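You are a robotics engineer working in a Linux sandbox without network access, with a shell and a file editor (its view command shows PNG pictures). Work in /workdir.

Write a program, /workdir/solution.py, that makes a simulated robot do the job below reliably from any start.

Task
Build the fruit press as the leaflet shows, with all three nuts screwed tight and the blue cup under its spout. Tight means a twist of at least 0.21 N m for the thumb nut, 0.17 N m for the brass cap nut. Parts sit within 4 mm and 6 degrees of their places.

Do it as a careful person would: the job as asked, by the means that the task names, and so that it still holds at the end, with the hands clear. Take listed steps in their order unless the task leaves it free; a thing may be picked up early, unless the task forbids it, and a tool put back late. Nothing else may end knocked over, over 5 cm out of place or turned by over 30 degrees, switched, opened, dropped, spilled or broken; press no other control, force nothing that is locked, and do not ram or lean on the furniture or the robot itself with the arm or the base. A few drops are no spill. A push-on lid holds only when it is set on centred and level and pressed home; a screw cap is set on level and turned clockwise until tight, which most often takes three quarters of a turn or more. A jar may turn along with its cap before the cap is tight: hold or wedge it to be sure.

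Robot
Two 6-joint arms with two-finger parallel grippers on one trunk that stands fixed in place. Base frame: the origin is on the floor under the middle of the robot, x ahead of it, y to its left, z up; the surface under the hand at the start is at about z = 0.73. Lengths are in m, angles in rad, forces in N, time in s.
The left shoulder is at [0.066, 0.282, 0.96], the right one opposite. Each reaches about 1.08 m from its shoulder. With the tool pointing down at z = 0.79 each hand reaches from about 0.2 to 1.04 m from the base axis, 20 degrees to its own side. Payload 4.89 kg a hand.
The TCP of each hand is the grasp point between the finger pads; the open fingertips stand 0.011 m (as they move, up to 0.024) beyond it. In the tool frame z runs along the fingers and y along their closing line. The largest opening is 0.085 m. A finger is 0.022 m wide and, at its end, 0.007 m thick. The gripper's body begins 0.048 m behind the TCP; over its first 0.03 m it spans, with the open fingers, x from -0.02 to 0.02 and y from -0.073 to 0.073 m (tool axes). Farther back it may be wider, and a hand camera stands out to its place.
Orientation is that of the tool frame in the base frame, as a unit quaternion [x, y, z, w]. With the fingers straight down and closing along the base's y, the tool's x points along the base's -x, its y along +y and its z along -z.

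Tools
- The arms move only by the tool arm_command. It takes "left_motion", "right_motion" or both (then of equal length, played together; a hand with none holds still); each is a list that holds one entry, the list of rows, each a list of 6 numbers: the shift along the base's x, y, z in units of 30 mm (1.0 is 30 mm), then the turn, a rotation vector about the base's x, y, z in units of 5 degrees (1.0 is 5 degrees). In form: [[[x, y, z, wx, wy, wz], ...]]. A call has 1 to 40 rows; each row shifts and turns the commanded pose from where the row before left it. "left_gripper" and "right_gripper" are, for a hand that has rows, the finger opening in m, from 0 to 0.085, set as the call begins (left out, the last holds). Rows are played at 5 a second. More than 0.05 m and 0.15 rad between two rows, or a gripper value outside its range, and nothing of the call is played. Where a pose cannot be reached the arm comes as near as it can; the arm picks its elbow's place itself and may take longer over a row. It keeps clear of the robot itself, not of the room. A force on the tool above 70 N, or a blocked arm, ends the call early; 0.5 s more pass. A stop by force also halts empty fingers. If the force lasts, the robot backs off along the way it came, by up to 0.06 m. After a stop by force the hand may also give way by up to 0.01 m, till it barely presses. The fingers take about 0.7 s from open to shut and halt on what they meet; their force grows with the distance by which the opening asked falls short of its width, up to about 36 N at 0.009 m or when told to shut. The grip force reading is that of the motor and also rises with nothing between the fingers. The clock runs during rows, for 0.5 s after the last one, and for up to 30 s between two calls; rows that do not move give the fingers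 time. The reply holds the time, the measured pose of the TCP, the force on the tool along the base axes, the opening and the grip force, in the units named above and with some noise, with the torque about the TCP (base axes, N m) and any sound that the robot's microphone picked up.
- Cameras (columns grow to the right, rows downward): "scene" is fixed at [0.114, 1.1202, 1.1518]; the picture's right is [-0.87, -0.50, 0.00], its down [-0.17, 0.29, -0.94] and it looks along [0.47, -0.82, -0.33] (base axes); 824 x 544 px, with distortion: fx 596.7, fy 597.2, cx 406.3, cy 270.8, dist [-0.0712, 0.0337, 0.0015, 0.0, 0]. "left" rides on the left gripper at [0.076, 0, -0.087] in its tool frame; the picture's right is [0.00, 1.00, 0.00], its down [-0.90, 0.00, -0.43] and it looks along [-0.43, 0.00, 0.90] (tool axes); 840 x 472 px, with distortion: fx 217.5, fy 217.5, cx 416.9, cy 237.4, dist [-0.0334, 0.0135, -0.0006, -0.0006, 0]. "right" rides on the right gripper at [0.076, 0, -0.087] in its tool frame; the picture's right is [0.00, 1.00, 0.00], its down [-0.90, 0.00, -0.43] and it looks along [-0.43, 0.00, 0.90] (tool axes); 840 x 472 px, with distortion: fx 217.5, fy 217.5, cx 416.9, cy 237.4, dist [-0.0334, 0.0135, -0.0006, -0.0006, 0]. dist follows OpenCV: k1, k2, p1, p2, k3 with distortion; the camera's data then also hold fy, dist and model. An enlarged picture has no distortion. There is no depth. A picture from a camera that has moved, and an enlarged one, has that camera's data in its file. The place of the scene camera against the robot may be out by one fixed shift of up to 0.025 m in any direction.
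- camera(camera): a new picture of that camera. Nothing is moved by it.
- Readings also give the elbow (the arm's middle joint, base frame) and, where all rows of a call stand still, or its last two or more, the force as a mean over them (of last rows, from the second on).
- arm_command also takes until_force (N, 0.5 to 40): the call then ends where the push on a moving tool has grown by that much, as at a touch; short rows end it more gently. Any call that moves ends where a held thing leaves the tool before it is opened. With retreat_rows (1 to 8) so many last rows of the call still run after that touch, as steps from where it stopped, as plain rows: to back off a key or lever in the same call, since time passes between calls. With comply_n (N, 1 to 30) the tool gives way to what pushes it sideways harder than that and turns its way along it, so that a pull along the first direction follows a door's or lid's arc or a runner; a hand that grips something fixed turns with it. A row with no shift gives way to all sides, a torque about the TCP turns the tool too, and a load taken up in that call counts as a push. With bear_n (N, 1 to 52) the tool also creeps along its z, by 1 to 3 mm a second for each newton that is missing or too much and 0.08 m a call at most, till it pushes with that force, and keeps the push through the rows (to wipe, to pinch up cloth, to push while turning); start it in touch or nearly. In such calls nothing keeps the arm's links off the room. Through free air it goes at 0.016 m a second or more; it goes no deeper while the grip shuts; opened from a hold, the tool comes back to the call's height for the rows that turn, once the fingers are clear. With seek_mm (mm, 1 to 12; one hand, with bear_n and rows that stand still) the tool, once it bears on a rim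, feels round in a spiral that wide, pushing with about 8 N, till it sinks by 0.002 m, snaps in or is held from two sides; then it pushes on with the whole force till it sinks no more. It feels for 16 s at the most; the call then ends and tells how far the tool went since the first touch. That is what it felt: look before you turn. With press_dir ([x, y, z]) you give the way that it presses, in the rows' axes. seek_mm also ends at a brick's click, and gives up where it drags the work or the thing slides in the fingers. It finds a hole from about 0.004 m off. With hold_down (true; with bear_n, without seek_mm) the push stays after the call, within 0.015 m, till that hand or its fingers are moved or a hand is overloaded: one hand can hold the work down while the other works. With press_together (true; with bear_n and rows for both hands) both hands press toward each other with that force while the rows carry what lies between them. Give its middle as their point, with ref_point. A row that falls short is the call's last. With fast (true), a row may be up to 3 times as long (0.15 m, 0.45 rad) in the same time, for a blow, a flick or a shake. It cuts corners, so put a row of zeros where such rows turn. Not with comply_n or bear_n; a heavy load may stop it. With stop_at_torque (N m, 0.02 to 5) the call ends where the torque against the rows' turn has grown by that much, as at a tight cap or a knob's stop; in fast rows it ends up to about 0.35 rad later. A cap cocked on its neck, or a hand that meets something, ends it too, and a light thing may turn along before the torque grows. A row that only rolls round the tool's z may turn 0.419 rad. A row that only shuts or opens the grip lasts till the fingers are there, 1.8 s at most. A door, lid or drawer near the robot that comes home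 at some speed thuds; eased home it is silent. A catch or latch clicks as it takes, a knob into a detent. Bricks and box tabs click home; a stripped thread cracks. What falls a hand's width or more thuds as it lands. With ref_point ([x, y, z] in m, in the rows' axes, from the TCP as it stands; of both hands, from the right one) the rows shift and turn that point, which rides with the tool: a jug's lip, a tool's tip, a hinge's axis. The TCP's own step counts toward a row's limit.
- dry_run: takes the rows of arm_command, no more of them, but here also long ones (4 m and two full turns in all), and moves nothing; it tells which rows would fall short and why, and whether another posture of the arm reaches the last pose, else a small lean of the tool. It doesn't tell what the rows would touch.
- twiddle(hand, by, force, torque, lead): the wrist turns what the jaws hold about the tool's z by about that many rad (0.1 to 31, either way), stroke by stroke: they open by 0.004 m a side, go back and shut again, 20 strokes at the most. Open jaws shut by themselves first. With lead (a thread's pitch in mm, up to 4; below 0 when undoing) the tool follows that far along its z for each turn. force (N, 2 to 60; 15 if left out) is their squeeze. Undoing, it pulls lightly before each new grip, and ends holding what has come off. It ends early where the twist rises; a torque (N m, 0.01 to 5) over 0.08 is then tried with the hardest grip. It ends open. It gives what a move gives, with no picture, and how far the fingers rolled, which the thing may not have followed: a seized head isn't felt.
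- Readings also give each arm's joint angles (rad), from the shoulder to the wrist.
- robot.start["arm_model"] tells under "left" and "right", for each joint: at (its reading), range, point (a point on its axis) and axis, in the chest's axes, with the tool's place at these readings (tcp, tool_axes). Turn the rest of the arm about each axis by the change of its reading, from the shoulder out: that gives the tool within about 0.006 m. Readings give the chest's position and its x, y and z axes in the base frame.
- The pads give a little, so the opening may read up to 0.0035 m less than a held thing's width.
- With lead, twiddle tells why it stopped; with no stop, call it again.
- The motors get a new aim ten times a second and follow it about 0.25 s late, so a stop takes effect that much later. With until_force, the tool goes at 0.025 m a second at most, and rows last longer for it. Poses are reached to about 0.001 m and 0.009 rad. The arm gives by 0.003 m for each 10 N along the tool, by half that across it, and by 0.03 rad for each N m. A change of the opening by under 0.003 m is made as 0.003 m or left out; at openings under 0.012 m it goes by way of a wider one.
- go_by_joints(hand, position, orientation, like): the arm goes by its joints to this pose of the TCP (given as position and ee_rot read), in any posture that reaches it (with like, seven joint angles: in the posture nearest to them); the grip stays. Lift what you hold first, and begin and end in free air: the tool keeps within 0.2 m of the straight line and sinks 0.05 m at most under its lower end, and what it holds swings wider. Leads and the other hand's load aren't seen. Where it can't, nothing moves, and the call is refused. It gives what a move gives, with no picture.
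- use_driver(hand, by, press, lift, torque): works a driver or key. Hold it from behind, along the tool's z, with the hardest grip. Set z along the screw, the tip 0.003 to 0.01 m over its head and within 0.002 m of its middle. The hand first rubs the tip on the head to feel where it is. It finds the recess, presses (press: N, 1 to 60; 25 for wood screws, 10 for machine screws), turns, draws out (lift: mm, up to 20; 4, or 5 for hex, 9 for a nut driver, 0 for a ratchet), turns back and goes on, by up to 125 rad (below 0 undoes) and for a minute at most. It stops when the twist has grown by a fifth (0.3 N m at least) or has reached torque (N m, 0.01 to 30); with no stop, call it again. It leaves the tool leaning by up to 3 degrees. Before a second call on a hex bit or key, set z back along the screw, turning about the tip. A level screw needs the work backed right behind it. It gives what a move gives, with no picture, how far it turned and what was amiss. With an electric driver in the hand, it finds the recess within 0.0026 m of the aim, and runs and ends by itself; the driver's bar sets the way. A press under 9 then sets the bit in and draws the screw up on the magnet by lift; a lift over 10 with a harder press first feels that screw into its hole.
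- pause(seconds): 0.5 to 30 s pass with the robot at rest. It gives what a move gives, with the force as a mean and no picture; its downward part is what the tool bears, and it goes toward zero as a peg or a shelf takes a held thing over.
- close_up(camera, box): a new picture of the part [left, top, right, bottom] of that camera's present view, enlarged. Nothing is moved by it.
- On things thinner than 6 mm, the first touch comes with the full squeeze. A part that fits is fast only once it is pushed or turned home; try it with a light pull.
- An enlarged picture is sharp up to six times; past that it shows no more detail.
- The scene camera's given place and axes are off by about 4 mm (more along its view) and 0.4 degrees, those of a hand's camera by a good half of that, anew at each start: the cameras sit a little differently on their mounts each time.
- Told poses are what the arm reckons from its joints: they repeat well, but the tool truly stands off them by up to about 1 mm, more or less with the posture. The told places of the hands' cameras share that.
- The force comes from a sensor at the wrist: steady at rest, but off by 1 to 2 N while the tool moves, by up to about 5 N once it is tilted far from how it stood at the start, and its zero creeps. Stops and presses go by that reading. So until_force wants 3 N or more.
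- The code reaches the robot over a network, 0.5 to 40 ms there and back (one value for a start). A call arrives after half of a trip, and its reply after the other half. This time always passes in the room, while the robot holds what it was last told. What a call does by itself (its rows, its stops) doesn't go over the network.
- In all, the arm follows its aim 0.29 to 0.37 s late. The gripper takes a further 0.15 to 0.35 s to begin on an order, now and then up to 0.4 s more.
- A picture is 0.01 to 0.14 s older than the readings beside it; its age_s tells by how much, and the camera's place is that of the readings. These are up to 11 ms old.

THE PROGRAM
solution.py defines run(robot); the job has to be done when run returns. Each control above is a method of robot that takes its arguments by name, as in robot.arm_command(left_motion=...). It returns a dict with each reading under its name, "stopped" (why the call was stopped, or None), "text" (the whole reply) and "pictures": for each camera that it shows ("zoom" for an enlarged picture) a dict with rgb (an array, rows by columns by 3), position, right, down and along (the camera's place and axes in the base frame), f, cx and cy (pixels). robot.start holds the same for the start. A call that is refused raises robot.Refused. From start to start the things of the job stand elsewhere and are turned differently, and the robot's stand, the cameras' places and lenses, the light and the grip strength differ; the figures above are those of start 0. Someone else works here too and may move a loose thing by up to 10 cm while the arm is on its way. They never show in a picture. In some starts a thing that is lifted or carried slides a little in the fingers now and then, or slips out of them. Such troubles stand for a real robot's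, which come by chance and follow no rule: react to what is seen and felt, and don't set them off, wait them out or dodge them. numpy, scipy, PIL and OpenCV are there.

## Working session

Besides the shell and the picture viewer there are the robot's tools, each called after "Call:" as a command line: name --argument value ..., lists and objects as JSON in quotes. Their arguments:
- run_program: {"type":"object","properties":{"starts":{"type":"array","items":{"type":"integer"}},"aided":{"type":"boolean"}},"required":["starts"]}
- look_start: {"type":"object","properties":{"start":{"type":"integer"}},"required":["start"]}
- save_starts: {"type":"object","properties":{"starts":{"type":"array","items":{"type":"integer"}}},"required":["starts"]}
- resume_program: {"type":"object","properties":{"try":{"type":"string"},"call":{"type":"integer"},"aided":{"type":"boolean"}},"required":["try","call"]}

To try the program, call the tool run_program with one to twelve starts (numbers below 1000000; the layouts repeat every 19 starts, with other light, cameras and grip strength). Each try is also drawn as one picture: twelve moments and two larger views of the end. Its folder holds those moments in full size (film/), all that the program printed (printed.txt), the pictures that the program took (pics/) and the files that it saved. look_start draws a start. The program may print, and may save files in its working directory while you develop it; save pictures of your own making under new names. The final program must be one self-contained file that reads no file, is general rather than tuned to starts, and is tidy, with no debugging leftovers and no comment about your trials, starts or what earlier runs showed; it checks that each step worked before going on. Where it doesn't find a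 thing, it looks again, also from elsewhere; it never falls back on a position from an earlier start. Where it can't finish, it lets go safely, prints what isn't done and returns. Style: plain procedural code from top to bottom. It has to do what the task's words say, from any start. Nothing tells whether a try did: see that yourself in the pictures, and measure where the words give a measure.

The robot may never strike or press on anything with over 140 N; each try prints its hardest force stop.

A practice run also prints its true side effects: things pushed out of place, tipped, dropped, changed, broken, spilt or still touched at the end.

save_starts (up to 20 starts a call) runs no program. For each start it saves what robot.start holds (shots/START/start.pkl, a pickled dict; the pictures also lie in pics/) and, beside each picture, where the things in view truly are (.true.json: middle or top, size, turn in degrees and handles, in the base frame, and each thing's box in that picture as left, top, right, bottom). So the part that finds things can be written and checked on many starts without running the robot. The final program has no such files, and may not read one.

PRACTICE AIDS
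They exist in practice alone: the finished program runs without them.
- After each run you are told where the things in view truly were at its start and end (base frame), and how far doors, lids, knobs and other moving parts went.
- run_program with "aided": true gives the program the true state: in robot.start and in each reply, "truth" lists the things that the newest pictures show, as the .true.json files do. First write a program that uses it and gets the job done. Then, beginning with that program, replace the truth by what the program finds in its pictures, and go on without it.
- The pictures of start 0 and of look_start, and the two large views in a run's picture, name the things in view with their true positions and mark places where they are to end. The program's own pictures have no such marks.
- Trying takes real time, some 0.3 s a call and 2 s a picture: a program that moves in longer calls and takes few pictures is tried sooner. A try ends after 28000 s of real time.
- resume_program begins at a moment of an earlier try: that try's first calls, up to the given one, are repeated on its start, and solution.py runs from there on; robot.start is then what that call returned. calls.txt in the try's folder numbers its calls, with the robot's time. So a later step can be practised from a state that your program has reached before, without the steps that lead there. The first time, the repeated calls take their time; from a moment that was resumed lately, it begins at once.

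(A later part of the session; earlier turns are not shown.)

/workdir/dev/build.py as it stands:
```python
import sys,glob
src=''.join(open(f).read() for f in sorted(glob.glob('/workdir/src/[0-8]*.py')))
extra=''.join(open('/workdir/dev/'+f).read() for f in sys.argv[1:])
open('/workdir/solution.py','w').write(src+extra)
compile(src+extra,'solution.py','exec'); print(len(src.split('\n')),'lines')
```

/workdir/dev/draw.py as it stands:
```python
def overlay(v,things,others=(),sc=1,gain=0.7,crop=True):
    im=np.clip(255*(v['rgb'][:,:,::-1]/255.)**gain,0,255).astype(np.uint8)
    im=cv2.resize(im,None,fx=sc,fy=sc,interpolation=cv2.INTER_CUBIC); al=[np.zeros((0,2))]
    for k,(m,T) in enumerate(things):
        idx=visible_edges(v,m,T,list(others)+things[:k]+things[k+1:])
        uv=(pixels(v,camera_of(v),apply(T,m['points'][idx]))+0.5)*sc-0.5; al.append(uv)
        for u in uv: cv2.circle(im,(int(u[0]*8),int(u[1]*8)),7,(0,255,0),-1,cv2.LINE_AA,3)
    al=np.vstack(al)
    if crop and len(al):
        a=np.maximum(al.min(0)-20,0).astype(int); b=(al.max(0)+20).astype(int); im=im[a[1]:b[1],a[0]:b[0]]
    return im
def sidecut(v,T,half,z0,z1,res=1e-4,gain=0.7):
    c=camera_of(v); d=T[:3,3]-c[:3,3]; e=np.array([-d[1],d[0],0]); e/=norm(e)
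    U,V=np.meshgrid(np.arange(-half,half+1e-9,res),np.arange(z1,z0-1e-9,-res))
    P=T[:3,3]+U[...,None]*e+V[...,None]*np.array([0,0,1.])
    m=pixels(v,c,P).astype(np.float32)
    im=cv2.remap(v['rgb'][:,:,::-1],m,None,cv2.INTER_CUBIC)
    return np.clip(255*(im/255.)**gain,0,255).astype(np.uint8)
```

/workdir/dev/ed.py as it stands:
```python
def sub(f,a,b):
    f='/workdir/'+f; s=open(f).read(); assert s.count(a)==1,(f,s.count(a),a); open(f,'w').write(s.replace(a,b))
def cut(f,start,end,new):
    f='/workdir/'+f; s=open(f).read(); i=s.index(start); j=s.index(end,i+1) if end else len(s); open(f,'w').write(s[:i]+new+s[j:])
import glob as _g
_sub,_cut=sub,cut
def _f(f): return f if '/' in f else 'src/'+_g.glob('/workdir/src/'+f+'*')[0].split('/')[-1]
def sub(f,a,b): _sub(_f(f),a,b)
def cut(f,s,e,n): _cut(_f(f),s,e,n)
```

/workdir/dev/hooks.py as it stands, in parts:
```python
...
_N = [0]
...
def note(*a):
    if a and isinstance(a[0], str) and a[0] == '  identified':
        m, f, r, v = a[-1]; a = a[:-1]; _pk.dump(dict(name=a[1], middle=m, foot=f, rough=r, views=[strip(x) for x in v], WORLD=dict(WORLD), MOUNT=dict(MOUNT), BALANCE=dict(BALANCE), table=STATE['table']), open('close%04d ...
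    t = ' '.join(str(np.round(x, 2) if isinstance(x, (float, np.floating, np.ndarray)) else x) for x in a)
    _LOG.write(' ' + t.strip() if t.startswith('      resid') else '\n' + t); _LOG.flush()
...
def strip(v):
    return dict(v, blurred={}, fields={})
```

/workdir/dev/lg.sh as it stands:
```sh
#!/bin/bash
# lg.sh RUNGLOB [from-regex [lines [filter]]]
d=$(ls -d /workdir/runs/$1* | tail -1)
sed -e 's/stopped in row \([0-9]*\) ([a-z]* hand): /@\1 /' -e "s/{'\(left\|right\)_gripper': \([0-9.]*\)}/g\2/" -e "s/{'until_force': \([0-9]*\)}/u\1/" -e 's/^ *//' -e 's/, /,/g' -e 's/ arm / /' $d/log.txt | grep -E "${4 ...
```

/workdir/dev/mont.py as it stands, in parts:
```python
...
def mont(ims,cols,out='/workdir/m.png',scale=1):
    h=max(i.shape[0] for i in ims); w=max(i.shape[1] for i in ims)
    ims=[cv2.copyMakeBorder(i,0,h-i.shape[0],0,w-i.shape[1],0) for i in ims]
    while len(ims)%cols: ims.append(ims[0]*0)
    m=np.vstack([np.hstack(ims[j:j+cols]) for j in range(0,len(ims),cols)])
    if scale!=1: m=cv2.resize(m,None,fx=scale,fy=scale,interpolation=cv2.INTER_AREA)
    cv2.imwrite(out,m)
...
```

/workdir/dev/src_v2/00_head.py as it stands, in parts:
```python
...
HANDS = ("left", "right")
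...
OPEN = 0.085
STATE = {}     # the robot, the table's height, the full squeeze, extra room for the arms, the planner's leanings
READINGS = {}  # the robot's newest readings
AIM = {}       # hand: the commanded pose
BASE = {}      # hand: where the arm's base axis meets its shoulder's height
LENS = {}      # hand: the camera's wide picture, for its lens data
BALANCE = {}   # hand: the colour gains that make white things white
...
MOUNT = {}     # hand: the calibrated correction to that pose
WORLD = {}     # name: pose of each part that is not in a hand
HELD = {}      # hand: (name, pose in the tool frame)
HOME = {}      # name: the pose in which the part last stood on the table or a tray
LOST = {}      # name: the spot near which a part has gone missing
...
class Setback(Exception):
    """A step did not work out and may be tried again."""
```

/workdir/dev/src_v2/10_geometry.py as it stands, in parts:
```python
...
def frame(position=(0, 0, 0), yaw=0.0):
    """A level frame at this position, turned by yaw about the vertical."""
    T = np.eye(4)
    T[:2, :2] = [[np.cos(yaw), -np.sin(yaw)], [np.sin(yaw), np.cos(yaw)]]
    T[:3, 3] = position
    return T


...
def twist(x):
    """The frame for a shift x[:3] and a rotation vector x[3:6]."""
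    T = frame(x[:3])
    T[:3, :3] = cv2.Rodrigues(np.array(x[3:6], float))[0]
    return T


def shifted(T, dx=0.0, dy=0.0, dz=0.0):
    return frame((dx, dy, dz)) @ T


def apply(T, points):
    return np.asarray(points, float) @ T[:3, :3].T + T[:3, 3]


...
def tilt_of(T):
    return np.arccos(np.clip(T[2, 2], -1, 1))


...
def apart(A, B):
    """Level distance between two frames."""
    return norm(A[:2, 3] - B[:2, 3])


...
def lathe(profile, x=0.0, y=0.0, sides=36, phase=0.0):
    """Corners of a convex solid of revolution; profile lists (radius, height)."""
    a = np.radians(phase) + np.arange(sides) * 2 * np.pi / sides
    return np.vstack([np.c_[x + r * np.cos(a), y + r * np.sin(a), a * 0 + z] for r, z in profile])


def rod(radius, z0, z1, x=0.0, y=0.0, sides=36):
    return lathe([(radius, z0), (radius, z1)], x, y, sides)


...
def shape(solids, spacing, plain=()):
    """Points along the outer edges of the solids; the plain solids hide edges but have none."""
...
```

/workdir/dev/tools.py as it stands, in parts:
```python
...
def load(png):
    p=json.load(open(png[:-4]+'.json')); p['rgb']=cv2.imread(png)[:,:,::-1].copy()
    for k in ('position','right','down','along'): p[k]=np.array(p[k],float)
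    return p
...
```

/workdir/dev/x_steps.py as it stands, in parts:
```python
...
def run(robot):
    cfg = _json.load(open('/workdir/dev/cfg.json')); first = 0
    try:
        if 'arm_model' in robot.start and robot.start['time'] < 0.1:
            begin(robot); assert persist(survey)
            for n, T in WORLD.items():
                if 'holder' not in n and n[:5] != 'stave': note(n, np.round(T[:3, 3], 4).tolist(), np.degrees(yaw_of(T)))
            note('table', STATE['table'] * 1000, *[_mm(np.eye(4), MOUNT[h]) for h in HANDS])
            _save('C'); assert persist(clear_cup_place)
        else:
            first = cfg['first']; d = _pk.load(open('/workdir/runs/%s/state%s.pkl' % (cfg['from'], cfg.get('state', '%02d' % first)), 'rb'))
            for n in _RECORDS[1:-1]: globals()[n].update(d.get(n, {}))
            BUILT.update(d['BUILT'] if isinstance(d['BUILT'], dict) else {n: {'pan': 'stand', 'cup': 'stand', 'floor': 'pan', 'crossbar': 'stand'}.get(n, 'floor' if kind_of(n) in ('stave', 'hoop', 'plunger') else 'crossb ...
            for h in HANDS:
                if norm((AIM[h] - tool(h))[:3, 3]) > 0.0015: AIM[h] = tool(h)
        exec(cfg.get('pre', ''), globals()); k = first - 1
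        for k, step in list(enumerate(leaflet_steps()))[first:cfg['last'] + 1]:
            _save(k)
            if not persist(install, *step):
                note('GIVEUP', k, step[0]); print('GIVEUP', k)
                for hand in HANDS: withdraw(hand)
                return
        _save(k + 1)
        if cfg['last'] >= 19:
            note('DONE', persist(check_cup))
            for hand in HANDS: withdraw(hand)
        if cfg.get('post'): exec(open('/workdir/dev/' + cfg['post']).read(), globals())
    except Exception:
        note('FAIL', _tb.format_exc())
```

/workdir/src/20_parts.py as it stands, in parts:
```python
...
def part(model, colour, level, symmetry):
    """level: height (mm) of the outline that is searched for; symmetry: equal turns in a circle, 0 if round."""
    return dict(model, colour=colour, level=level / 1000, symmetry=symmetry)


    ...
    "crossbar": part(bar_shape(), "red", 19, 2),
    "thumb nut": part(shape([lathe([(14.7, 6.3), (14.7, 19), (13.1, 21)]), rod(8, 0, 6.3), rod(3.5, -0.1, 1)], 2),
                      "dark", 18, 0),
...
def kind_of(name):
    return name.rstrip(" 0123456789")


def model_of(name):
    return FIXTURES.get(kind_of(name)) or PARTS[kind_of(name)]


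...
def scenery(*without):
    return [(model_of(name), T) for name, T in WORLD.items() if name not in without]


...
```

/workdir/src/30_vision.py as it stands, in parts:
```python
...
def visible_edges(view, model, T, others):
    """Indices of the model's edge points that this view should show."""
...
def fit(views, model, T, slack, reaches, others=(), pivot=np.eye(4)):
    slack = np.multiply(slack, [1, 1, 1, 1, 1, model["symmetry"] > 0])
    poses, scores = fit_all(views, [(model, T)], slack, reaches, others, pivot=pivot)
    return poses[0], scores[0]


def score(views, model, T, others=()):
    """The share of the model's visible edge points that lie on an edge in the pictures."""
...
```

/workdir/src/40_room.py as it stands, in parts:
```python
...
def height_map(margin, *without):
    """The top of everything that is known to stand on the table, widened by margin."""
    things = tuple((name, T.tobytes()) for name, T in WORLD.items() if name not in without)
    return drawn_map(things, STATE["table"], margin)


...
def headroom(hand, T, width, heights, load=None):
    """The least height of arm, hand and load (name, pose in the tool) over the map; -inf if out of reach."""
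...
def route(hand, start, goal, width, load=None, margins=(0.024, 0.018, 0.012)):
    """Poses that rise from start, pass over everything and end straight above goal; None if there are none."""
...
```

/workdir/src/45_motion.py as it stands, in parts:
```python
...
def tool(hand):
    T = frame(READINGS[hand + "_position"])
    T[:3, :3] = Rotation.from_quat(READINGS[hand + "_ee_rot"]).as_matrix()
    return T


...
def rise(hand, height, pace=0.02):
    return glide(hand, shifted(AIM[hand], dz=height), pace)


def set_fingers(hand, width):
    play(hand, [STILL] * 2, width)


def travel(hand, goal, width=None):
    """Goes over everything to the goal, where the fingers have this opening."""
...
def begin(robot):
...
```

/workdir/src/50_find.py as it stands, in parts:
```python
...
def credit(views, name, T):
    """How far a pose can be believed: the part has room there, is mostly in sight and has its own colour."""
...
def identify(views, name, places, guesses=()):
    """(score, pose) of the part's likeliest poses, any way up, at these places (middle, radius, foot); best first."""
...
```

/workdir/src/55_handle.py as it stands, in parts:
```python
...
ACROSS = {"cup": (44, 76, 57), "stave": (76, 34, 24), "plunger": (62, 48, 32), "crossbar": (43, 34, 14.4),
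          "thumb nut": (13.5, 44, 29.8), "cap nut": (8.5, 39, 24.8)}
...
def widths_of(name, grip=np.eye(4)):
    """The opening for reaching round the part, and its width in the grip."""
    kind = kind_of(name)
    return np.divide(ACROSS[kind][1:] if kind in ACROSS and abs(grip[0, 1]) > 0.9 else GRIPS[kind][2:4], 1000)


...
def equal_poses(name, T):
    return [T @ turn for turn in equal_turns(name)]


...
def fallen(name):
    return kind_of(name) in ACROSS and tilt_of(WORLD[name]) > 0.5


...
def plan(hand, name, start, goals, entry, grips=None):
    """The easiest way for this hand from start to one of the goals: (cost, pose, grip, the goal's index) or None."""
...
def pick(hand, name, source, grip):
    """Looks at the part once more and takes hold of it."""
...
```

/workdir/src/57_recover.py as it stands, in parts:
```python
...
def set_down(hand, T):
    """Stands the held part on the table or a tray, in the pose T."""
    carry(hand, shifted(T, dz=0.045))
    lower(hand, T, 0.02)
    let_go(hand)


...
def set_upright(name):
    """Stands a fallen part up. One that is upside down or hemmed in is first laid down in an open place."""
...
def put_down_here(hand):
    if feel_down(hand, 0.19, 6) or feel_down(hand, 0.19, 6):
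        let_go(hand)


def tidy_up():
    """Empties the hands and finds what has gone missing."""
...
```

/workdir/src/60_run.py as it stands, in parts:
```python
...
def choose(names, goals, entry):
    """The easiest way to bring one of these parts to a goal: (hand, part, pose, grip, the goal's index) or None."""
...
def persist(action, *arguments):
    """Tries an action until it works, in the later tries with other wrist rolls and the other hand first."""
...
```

```bash
cd /workdir/dev; grep -E "STEP|SETBACK" ../runs/037_start43/log.txt | sed -n 15,22p; grep -E "STEP|SETBACK" ../runs/037_start58/log.txt | sed -n 9,16p; ls ../runs/037_start43/*.pkl | tr '\n' ' ' | sed 's#../runs/037_start43/##g'
python - <<'E'
from ed import *
sub('dev/x_steps.py',"            for h in HANDS:\n                if norm(","            for h in HANDS:\n                LENS[h].setdefault('fields', {})\n                if norm(")
E
echo '{"first":16,"last":19,"from":"037_start43","state":"S406"}' > cfg.json; python build.py hooks.py x_steps.py
```

```text
STEP 14 after call 355 real 707
STEP 15 after call 376 real 739
STEP 16 after call 397 real 773
SETBACK the thumb nut is not in the fingers any more call 406
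STEP 17 after call 435 real 1173
SETBACK the thumb nut is not where it should be call 457
SETBACK the thumb nut is not where it should be call 489
SETBACK the thumb nut is nowhere to be seen call 534
STEP 7 after call 200 real 446
STEP 8 after call 220 real 482
STEP 9 after call 240 real 516
STEP 10 after call 260 real 549
SETBACK the stave is not in the fingers any more call 269
SETBACK the stave is not where it should be call 279
SETBACK the stave is not where it should be call 298
SETBACK the stave is not where it should be call 309
state00.pkl state01.pkl state02.pkl state03.pkl state04.pkl state05.pkl state06.pkl state07.pkl state08.pkl state09.pkl state10.pkl state11.pkl state12.pkl state13.pkl state14.pkl state15.pkl state16.pkl state17.pkl stateC.pkl stateS406.pkl stateS457.pkl stateS489.pkl stateS534.pkl stateS578.pkl stateS622.pkl stateS666.pkl stateS710.pkl stateS754.pkl 1691 lines
```

Call:
resume_program --try "037_start43" --call 406

```text
start 43: the program ran to its end; ended at 1698 s after 227 calls; force stops 0; side effects: none; picture: runs/039_start43/film.png
truly, at the start (base frame, m): fruit press stand middle [0.615, 0.25, 0.846], turned -90.0 degrees; tasting cup middle [0.449, 0.484, 0.762], turned -106.0 degrees; juice pan middle [0.645, 0.664, 0.746], turned -85.0 degrees; basket floor middle [0.474, 0.671, 0.745], turned -85.0 degrees; wooden stave middle [0.471, 0.043, 0.779], turned -93.0 degrees; wooden stave middle [0.469, -0.013, 0.779], turned -93.0 degrees; wooden stave middle [0.466, -0.069, 0.779], turned -93.0 degrees; wooden stave middle [0.463, -0.125, 0.779], turned -93.0 degrees; wooden stave middle [0.461, -0.181, 0.779], turned -93.0 degrees; wooden stave middle [0.541, 0.039, 0.779], turned -93.0 degrees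; wooden stave middle [0.538, -0.017, 0.779], turned -93.0 degrees; wooden stave middle [0.536, -0.072, 0.779], turned -93.0 degrees; wooden stave middle [0.533, -0.128, 0.779], turned -93.0 degrees; wooden stave middle [0.531, -0.184, 0.779], turned -93.0 degrees; basket hoop middle [0.561, 0.501, 0.745], turned -85.0 degrees; press plunger middle [0.699, 0.494, 0.78], turned 31.0 degrees
truly, at the end (base frame, m): fruit press stand middle [0.615, 0.25, 0.846], turned -90.0 degrees; tasting cup middle [0.49, 0.251, 0.757], turned -135.0 degrees; juice pan middle [0.595, 0.25, 0.811], turned -91.0 degrees; basket floor middle [0.616, 0.249, 0.814], turned -55.0 degrees; wooden stave middle [0.666, 0.248, 0.853], turned -91.0 degrees; wooden stave middle [0.655, 0.219, 0.853], turned 52.0 degrees; wooden stave middle [0.629, 0.202, 0.853], turned 18.0 degrees; wooden stave middle [0.602, 0.297, 0.853], turned 17.0 degrees; wooden stave middle [0.576, 0.279, 0.853], turned 53.0 degrees; wooden stave middle [0.657, 0.278, 0.853], turned -55.0 degrees; wooden stave middle [0.632, 0.296, 0.853], turned -19.0 degrees; wooden stave middle [0.599, 0.202, 0.853], turned -18.0 degrees; wooden stave middle [0.575, 0.22, 0.853], turned -55.0 degrees; wooden stave middle [0.566, 0.25, 0.853], turned -91.0 degrees; basket hoop middle [0.616, 0.25, 0.891], turned -158.0 degrees; press plunger middle [0.616, 0.25, 0.87], turned 16.0 degrees
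Setback: the thumb nut is not where it should be.
```

```bash
cd /workdir/dev; W=200 ./lg.sh 039 . 80 '^[^#]'; ls ../runs/039*/ov | head -40 | tr '\n' ' '
```

```text
STEP 16 after call 406 real 564
identified thumb nut 0 0.41 t2 0.41 t176 0.41 t176 0.41 t176 0.41 t2 0.41 t176
found again thumb nut 0 [ 707.36 -184.82  731.53] 1.84
== thumb nut 1 left call 420 rolls -0.09 -0.13
measured thumb nut 1 [-1.3 1.9 0.5 | 0.6 1.2 -0.0] 0.44 z 5.53
levelled [-0.9 1.5 0.3 | 0.0 0.0 0.0] 0.44
at grip [-0.2 -0.1 -0.1 | -0.0 0.3 -0.0]
hold [-1.1 -0.1 0.6 | 0.0 0.8 -0.0] 0.53 0.52 0.52
support crossbar [-0.5 0.1 0.0 | 0.0 0.0 -0.2] 0.4
down [0.1 0.3 8.1 | -0.3 -0.0 -0.2]
measured thumb nut 1 [-0.0 0.0 -2.4 | -0.1 1.4 -0.0] 0.55 z 220.1
levelled [0.6 0.2 -2.6 | 0.3 0.1 -0.0] 0.53
nut True [0.8 0.4 -0.3 | 0.0 0.0 30.4]
STEP 17 after call 445 real 990
== thumb nut 0 left call 445 rolls 0.12 -0.02
measured thumb nut 0 [-1.0 1.3 0.6 | 1.9 0.9 -0.1] 0.39 z 1.52
levelled [-0.2 0.8 0.6 | -0.4 -1.8 -0.0] 0.37
at grip [-0.1 -0.1 0.5 | -0.1 -0.1 -0.1]
hold [0.7 -0.6 -0.5 | 0.1 0.2 0.0] 0.39 0.41 0.41
support crossbar [0.7 -0.7 0.0 | 0.0 0.0 0.2] 0.45
down [-0.0 -0.2 7.7 | -0.2 0.0 0.1]
measured thumb nut 0 [-10.8 7.2 0.4 | -2.1 -7.1 -0.0] 0.19 z 225.65
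SETBACK the thumb nut is not where it should be call 466
identified thumb nut 0 0.31 t95 0.27 t122 0.25 t99 0.24 t14 0.23 t15 0.22 t11
identified thumb nut 0 0.18 t85 0.17 t60 0.15 t14 0.13 t84 0.13 t19 0.11 t63
identified thumb nut 0 0.52 t47 0.27 t120 0.19 t162 0.17 t84 0.13 t169 0.13 t24
found again thumb nut 0 [550.82  61.5  741.41] 46.58
== upright thumb nut 0 left call 511 [46.58  0.    2.2  46.21] [ 0.71 -0.18  0.73]
measured thumb nut 0 [-0.4 -0.4 1.2 | -0.1 0.2 -0.2] 0.61 z 12.03
at grip [0.2 -0.1 -0.4 | 0.2 -0.1 0.1]
hold [-0.5 0.0 -0.1 | -0.0 0.1 0.0] 0.68 0.68 0.44
down [-0.0 -0.2 3.2 | 0.2 0.1 -0.2]
identified thumb nut 0 0.48 t0 0.47 t1 0.47 t1 0.47 t1 0.47 t1 0.47 t1
found again thumb nut 0 [ 708.34 -185.24  735.46] 0.5
== thumb nut 0 left call 540 rolls 0.01 -0.02
measured thumb nut 0 [-0.2 0.5 -0.3 | -0.4 -0.1 0.0] 0.5 z 4.6
levelled [-0.1 0.7 -0.3 | 0.2 -0.5 0.0] 0.5
at grip [0.2 -0.1 -0.5 | -0.1 -0.2 0.1]
hold [0.1 -0.2 -0.0 | 0.0 0.0 0.0] 0.53 0.51 0.51
support crossbar [-0.4 0.4 0.0 | 0.0 0.0 -0.0] 0.46
down [0.5 0.4 6.7 | 0.1 -0.1 -0.1]
measured thumb nut 0 [-0.4 0.3 -1.0 | 0.9 0.5 -0.0] 0.54 z 220.47
levelled [0.2 0.0 -1.2 | 0.2 -0.8 -0.0] 0.53
nut True [0.3 0.4 -0.1 | 0.0 0.0 41.8]
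STEP 18 after call 564 real 1620
spot [ 0.72 -0.08] None
spot [ 0.7 -0.1] 0.0
measured handwheel [-0.6 -0.2 -0.0 | 0.2 -0.0 0.2] 0.67 z 4.98
levelled [-0.7 -0.3 -0.0 | 0.0 0.0 0.2] 0.66
at grip [0.5 0.1 0.5 | -0.1 -0.1 0.1]
hold [1.5 -0.2 -0.7 | -0.1 0.1 0.0] 0.74 0.74 0.74
down [0.3 -0.3 -0.8 | -0.3 -0.4 0.2]
== handwheel left call 583 rolls -0.26 -0.72
measured handwheel [-0.9 0.9 0.9 | 0.2 0.3 -0.1] 0.71 z 5.08
levelled [-1.0 1.0 0.9 | 0.3 0.4 -0.1] 0.71
at grip [0.4 0.0 -0.1 | 0.0 -0.3 0.3]
hold [0.3 -0.2 -0.3 | 0.1 0.1 -0.0] 0.76 0.77 0.77
support crossbar [0.5 -0.2 0.0 | 0.0 0.0 -0.1] 0.56
down [-0.1 0.0 -0.8 | 0.2 -0.1 0.1]
measured handwheel [0.1 0.1 -0.7 | -0.2 -0.1 0.1] 0.7 z 271.81
levelled [0.1 0.2 -0.7 | 0.0 0.0 0.1] 0.7
misfit handwheel 0.18
STEP 19 after call 605 real 1693
== cap nut left call 605 rolls -0.13 0.06
measured cap nut [-0.6 0.8 -0.2 | 0.8 -0.5 -0.0] 0.6 z 4.78
levelled [-0.7 0.6 -0.2 | 0.0 0.0 0.0] 0.59
at grip [0.8 0.7 0.1 | 0.1 -0.3 -0.0]
hold [0.0 -0.1 0.0 | -0.0 0.3 0.0] 0.66 0.66 0.66
support crossbar [0.0 0.0 0.0 | 0.0 0.0 -0.1] 0.45
down [0.3 0.1 5.8 | 0.2 0.3 0.4]
measured cap nut [-0.2 -0.3 -0.9 | -0.7 1.4 -0.0] 0.6 z 287.04
levelled [0.5 -0.1 -1.3 | 0.3 -0.0 -0.0] 0.58
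nut True [0.3 -0.1 -1.3 | 0.0 0.0 -29.8]
STEP 20 after call 629 real 2045
cup [-0.0 0.9 0.0 | 0.0 0.0 0.0] 0.83
DONE True
0414_widethumbnut0_0.jpg 0414_widethumbnut0_1.jpg 0414_widethumbnut0_2.jpg 0420_closethumbnut0_0.jpg 0420_closethumbnut0_1.jpg 0420_closethumbnut0_2.jpg 0426_mthumbnut1_0.jpg 0426_mthumbnut1_1.jpg 0432_holdthumbnut1_0.jpg 0434_setthumbnut1_0.jpg 0434_setthumbnut1_1.jpg 0445_mthumbnut1_0.jpg 0445_mthumbnut1_1.jpg 0449_mthumbnut0_0.jpg 0449_mthumbnut0_1.jpg 0455_holdthumbnut0_0.jpg 0457_setthumbnut0_0.jpg 0457_setthumbnut0_1.jpg 0466_mthumbnut0_0.jpg 0466_mthumbnut0_1.jpg 0473_widethumbnut0_0.jpg 0473_widethumbnut0_1.jpg 0473_widethumbnut0_2.jpg 0479_closethumbnut0_0.jpg 0479_closethumbnut0_1.jpg 0479_closethumbnut0_2.jpg 0486_widethumbnut0_0.jpg 0486_widethumbnut0_1.jpg 0486_widethumbnut0_2.jpg 0493_widethumbnut0_0.jpg 0493_widethumbnut0_1.jpg 0493_widethumbnut0_2.jpg 0499_closethumbnut0_0.jpg 0499_closethumbnut0_1.jpg 0499_closethumbnut0_2.jpg 0505_widethumbnut0_0.jpg 0505_widethumbnut0_1.jpg 0505_widethumbnut0_2.jpg 0511_closethumbnut0_0.jpg 0511_closethumbnut0_1.jpg 
```

View /workdir/runs/039_start43/film.png

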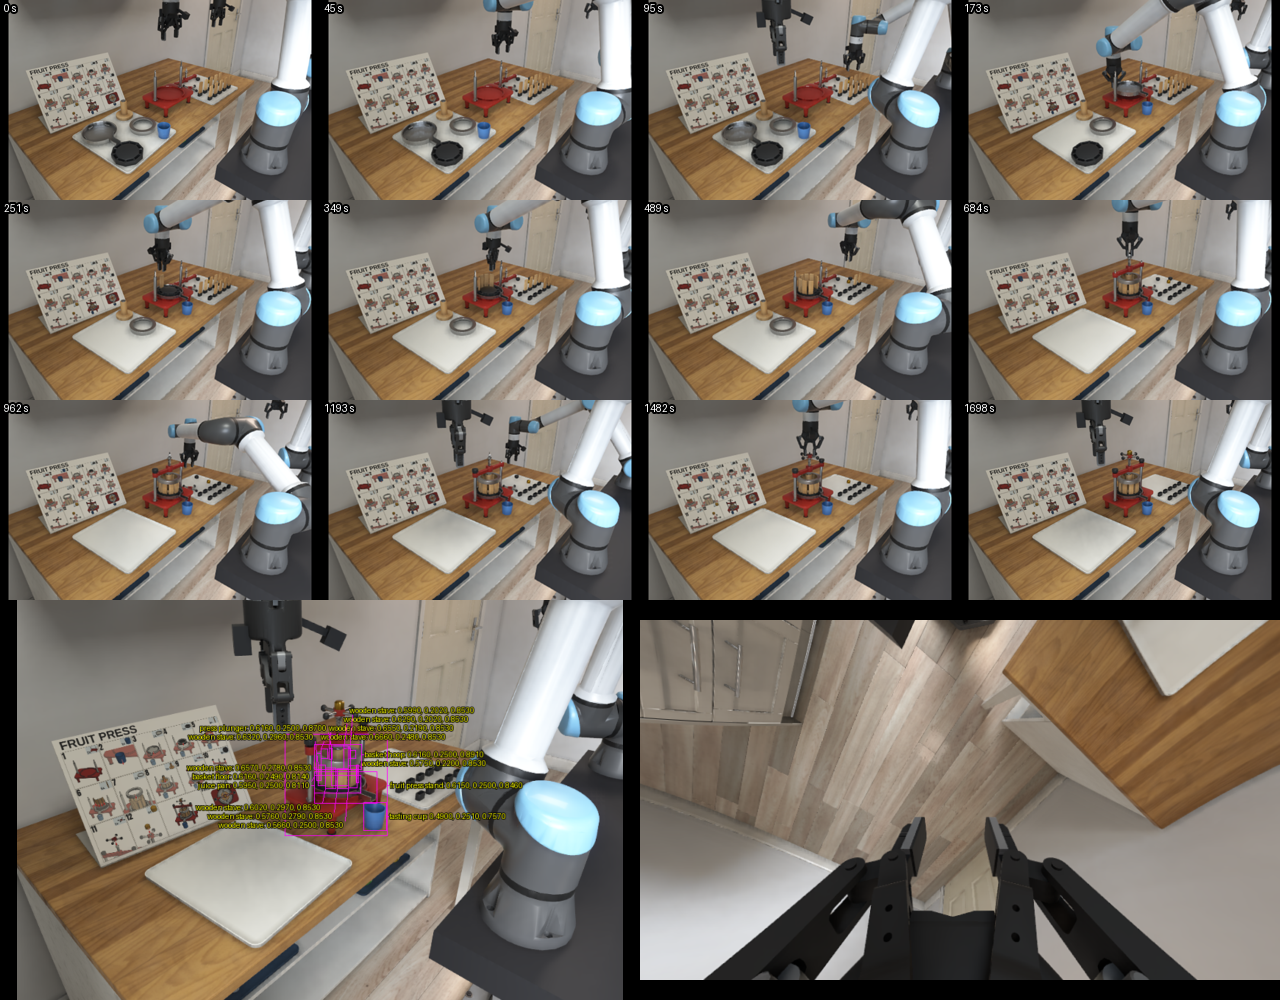

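```bash
cd /workdir/dev; cat > t_close.py <<'E'
from eng import *
def closecase(f):
    d=pickle.load(open(f,'rb')); WORLD.clear(); WORLD.update(d['WORLD']); MOUNT.update(d['MOUNT']); BALANCE.update(d['BALANCE']); STATE['table']=d['table']; return d
def raw(v,w=420):
    im=v['rgb'][:,:,::-1]; im=(255*(im/255.)**0.6).astype(np.uint8); h,W=im.shape[:2]; im=im[:,W//2-h//2:W//2+h//2]; return cv2.resize(im,(w,w))
if __name__=='__main__':
    ims=[]
    for f in sys.argv[1:]:
        d=closecase(f); ims+=[raw(v) for v in d['views']]
    mont(ims,3)
E
ls ../runs/039*/close*; python t_close.py ../runs/039*/close0420.pkl ../runs/039*/close0540.pkl ../runs/039*/close0511.pkl
```

```text
../runs/039_start43/close0420.pkl
../runs/039_start43/close0479.pkl
../runs/039_start43/close0499.pkl
../runs/039_start43/close0511.pkl
../runs/039_start43/close0540.pkl
```

View /workdir/m.png

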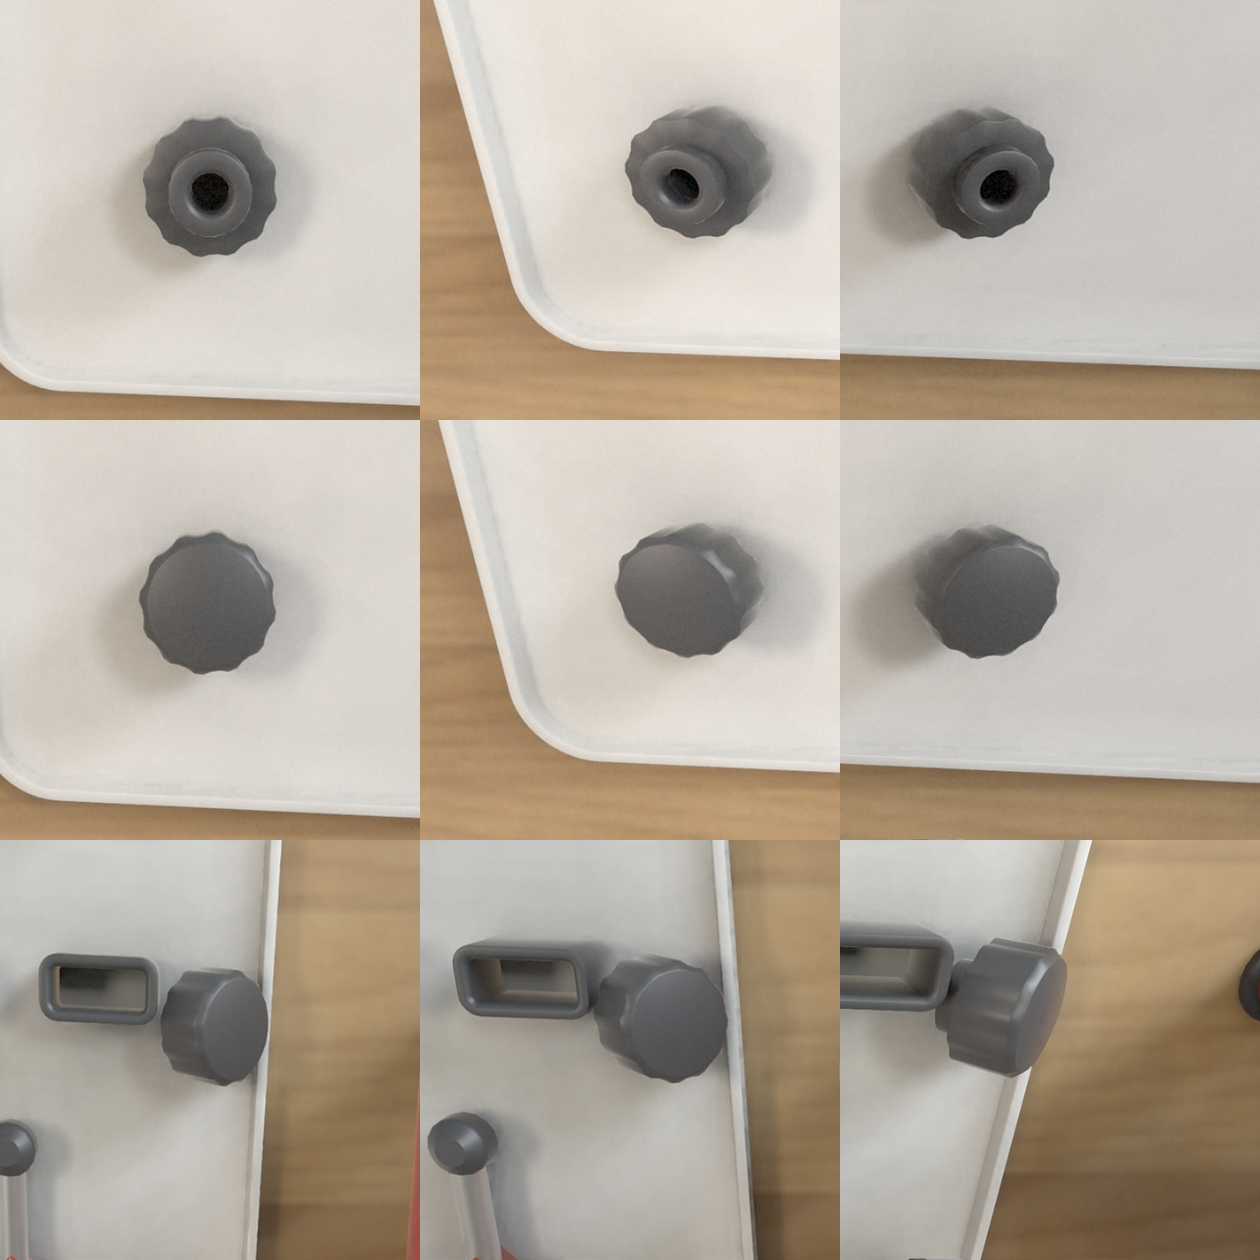

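```bash
cd /workdir/dev; cat > t_close2.py <<'E'
from t_close import *
ims=[]
for f in sys.argv[1:]:
    d=closecase(f); name=d['name']; m=model_of(name)
    ms=identify(d['views'],name,[(d['middle'],0.02,d['foot'])],d['rough'])
    seen=[]
    for q,T in ms:
        t=np.degrees(tilt_of(T))
        if all(abs(t-s)>20 for s in seen) and len(seen)<3:
            seen.append(t); n=sum(len(visible_edges(v,m,T,scenery(name))) for v in d['views'])
            print(f[-13:],'q %.2f t %.0f n %d score %.2f credit %.2f low %.1f'%(q,t,n,score(d['views'],m,T,scenery(name)),credit(d['views'],name,T),1000*(apply(T,m['corners'])[:,2].min()-STATE['table'])))
            if len(seen)<3:
              for v in d['views']:
                im=overlay(v,[(m,T)],scenery(name),crop=False); h,W=im.shape[:2]; ims.append(cv2.resize(im[h//6:-h//6,W//2-h//3:W//2+h//3],(310,310)))
mont(ims,3)
E
python t_close2.py ../runs/039*/close0420.pkl ../runs/039*/close0540.pkl
```

```text
close0420.pkl q 0.41 t 2 n 238 score 0.41 credit 1.00 low 0.7
close0420.pkl q 0.41 t 176 n 357 score 0.41 credit 1.00 low 3.4
close0540.pkl q 0.48 t 0 n 285 score 0.48 credit 1.00 low 4.7
close0540.pkl q 0.19 t 169 n 417 score 0.19 credit 1.00 low 7.3
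```

View /workdir/m.png

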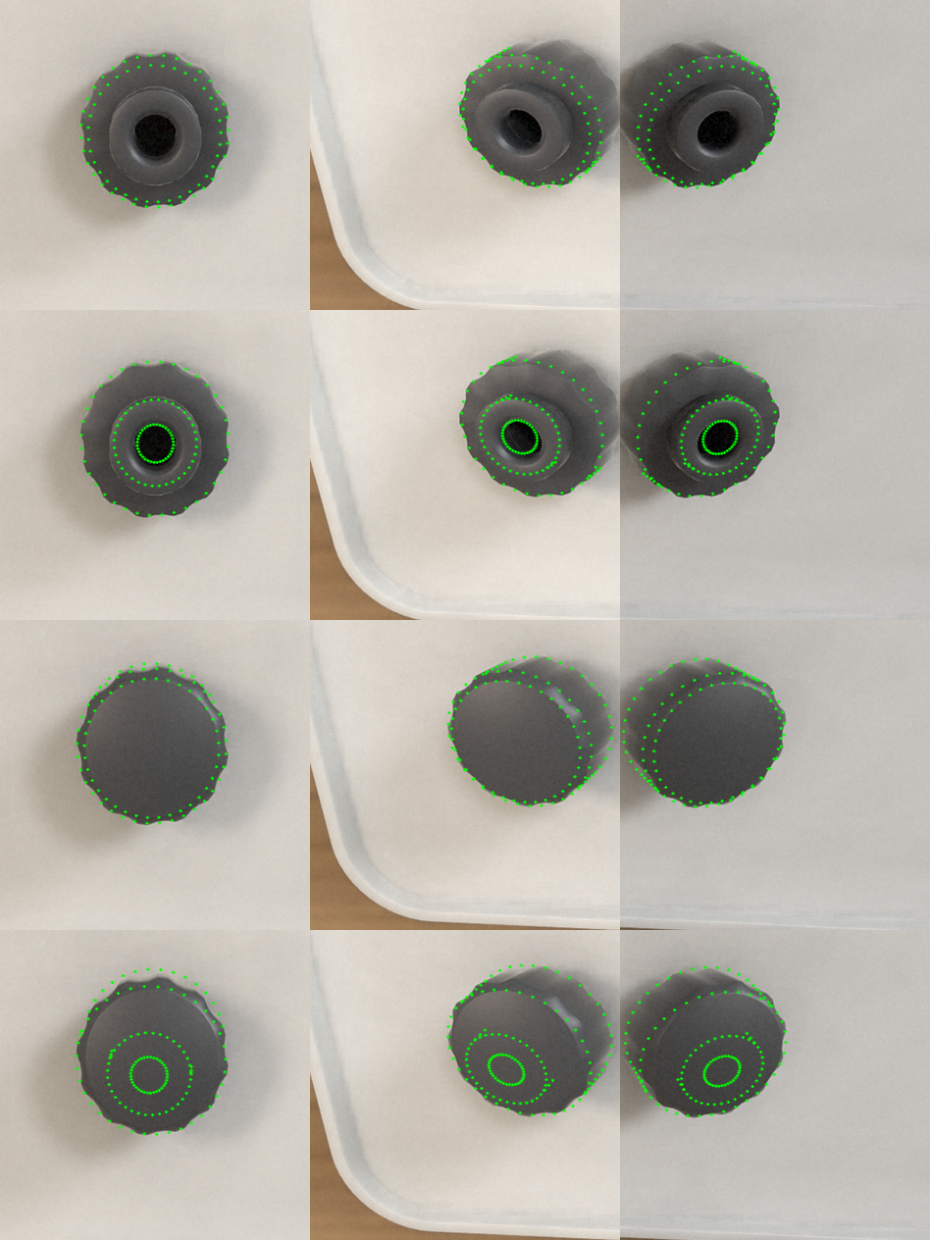

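```bash
cd /workdir/dev; cat > t_close3.py <<'E'
from t_close import *
d=closecase(glob.glob('../runs/039*/close0420.pkl')[0]); name=d['name']
ms=identify(d['views'],name,[(d['middle'],0.02,d['foot'])],d['rough'])
T0=[T for q,T in ms if tilt_of(T)>2.5][0]
R=[]
for rc in (8,8.5,9,9.5):
  for rh in (3.5,3.8,4.1):
    for hc in (5.5,6.3,7.1):
      for zh in (0,0.8):
        m=part(shape([lathe([(14.7,hc),(14.7,19),(13.1,21)]),rod(rc,0,hc),rod(rh,-0.1,1)],2),'dark',18,0)
        if zh:
            k=np.hypot(*m['points'][:,:2].T)<0.005; m['points'][k,2]+=0.0; continue
        T,q=fit(d['views'],m,T0,(0.004,0.004,0.004,0.1,0.1,0.1),(0.002,0.0015,0.0008,0.0005),scenery(name),frame((0,0,0.01)))
        R.append((round(q,3),rc,rh,hc,round(np.degrees(tilt_of(T)),1),round(1000*(apply(T,m['corners'])[:,2].min()-STATE['table']),1)))
for r in sorted(R)[::-1][:10]: print(r)
E
python t_close3.py
```

```text
(np.float64(0.61), 9, 4.1, 5.5, np.float64(179.1), np.float64(4.0))
(np.float64(0.605), 9, 4.1, 6.3, np.float64(179.3), np.float64(4.2))
(np.float64(0.582), 9, 4.1, 7.1, np.float64(178.9), np.float64(4.3))
(np.float64(0.557), 8.5, 4.1, 5.5, np.float64(179.7), np.float64(3.9))
(np.float64(0.555), 9.5, 4.1, 5.5, np.float64(179.8), np.float64(3.8))
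(np.float64(0.551), 9, 3.8, 6.3, np.float64(179.2), np.float64(4.8))
(np.float64(0.548), 9, 3.8, 7.1, np.float64(179.3), np.float64(4.9))
(np.float64(0.546), 8.5, 4.1, 6.3, np.float64(179.3), np.float64(4.0))
(np.float64(0.54), 9.5, 4.1, 6.3, np.float64(179.6), np.float64(4.0))
(np.float64(0.534), 9, 3.8, 5.5, np.float64(178.7), np.float64(4.5))
```

```bash
cd /workdir/dev; python - <<'E'
from ed import *
sub('20_parts','rod(8, 0, 6.3), rod(3.5, -0.1, 1)]','rod(9, 0, 6.3), rod(4, -0.1, 1)]')
E
python t_close2.py ../runs/039*/close0420.pkl ../runs/039*/close0540.pkl ../runs/039*/close0511.pkl
cat > x_rec.py <<'E'

def drop(name, rng):
    for hand in sorted(HANDS, key=lambda h: norm(WORLD[name][:2, 3] - BASE[h][:2])):
        way = plan(hand, name, WORLD[name], [WORLD[name]], 0.02)
        if way: break
    pick(hand, name, *way[1:3]); rise(hand, 0.03, 0.008)
    for _ in range(50):
        xy = WORLD['stand'][:2, 3] + (AIM[hand][:2, 3] - WORLD['stand'][:2, 3]) * rng.uniform(0.3, 1) + rng.normal(size=2) * 0.02
        goal = twist(np.r_[0, 0, 0, rng.normal(size=2) * (0.1 if kind_of(name) in ('pan', 'floor', 'hoop', 'handwheel', 'crossbar') else 0.35), 0]) @ AIM[hand]; goal[:3, 3] = np.r_[xy, AIM[hand][2, 3]]
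        room = headroom(hand, goal, OPEN, height_map(0.02), HELD[hand])
        goal = shifted(goal, dz=rng.uniform(0.02, 0.07) - room)
        if np.isfinite(room) and headroom(hand, goal, OPEN, height_map(0.02), HELD[hand]) > 0.01 and route(hand, AIM[hand], goal, 0.03, HELD[hand]): break
    travel(hand, goal)
    name, hold = HELD.pop(hand); LOST[name] = (tool(hand) @ hold)[:2, 3]
    set_fingers(hand, widths_of(name)[0] + 0.008); rise(hand, 0.04)
def home(name):
    for _ in range(4):
        if fallen(name): set_upright(name); continue
        if apart(WORLD[name], HOME[name]) < 0.01 and tilt_of(WORLD[name]) < 0.05: return
        goals = equal_poses(name, HOME[name]); c = choose([name], goals, 0.02)
        if c:
            hand, _, source, grip, k = c; note('== home', name, hand, 'call', _N[0]); pick(hand, name, source, grip); rise(hand, 0.03, 0.008); set_down(hand, goals[k]); HOME[name] = goals[k]; return
        if kind_of(name) in ACROSS and tilt_of(WORLD[name]) > 0.15: set_upright(name)
        else: raise Setback('no grip')
    raise Setback('still not home')
def persist3(action, *arguments):
    for roll, leftward in ((0, 2), (0, 2), (1.3, -20)):
        STATE.update(roll=roll, leftward=leftward)
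        try:
            tidy_up(); action(*arguments); return True
        except (Setback, STATE["robot"].Refused) as setback:
            note("SETBACK", setback, "call", _N[0]); _save('S%d' % _N[0])
            if 'nowhere' in str(setback): return False
    return False
_RECORDS = ('READINGS', 'AIM', 'BASE', 'LENS', 'BALANCE', 'CAMERA', 'MOUNT', 'WORLD', 'HELD', 'HOME', 'LOST', 'BUILT')
def _save(k):
    d = {n: globals()[n] for n in _RECORDS if n != 'READINGS'}; d['LENS'] = {h: strip(v) for h, v in LENS.items()}
    d['STATE'] = {a: b for a, b in STATE.items() if a != 'robot'}; d['N'] = _N[0]
    _pk.dump(d, open('state%s.pkl' % k, 'wb'))
def run(robot):
    cfg = _json.load(open('/workdir/dev/cfg.json'))
    try:
        if cfg.get('from'):
            d = _pk.load(open('/workdir/runs/%s/state%s.pkl' % (cfg['from'], cfg['state']), 'rb'))
            for n in _RECORDS[1:]: globals()[n].update(d.get(n, {}))
            STATE.update(d['STATE'], robot=robot); READINGS.update(robot.start); _N[0] = d['N']
            note('RESULT', cfg['name'], persist3(home, cfg['name'])); return
        begin(robot); assert persist(survey)
        rng = np.random.default_rng(int(abs(WORLD['stand'][0, 3]) * 1e6))
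        for k, name in enumerate(cfg['always'] + list(rng.permutation(cfg['names']))[:cfg['count']]):
            name = str(name)
            if name not in WORLD: continue
            try:
                drop(name, rng); note('DROPPED', name, LOST[name], 'call', _N[0], 'real', round(_time.time() - _T0)); _save('D%d' % _N[0])
                note('RESULT', name, persist3(home, name))
            except Exception:
                note('FAIL', _tb.format_exc())
            for h in list(HELD): put_down_here(h)
            LOST.clear()
    except Exception:
        note('FAIL', _tb.format_exc())
E
echo '{"first":10,"last":13,"from":"037_start58","state":"S269"}' > cfg.json; python build.py hooks.py x_steps.py
```

```text
close0420.pkl q 0.59 t 179 n 356 score 0.59 credit 1.00 low 4.4
close0420.pkl q 0.41 t 2 n 239 score 0.41 credit 1.00 low 0.7
close0420.pkl q 0.00 t 28 n 192 score 0.21 credit 0.00 low -8.7
close0540.pkl q 0.48 t 1 n 285 score 0.48 credit 1.00 low 4.8
close0540.pkl q 0.21 t 169 n 419 score 0.21 credit 1.00 low 7.6
close0540.pkl q 0.19 t 147 n 429 score 0.19 credit 1.00 low 3.4
close0511.pkl q 0.21 t 136 n 411 score 0.21 credit 1.00 low 6.9
close0511.pkl q 0.21 t 14 n 236 score 0.21 credit 1.00 low -2.6
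close0511.pkl q 0.19 t 162 n 379 score 0.19 credit 1.00 low 6.2
1691 lines
```

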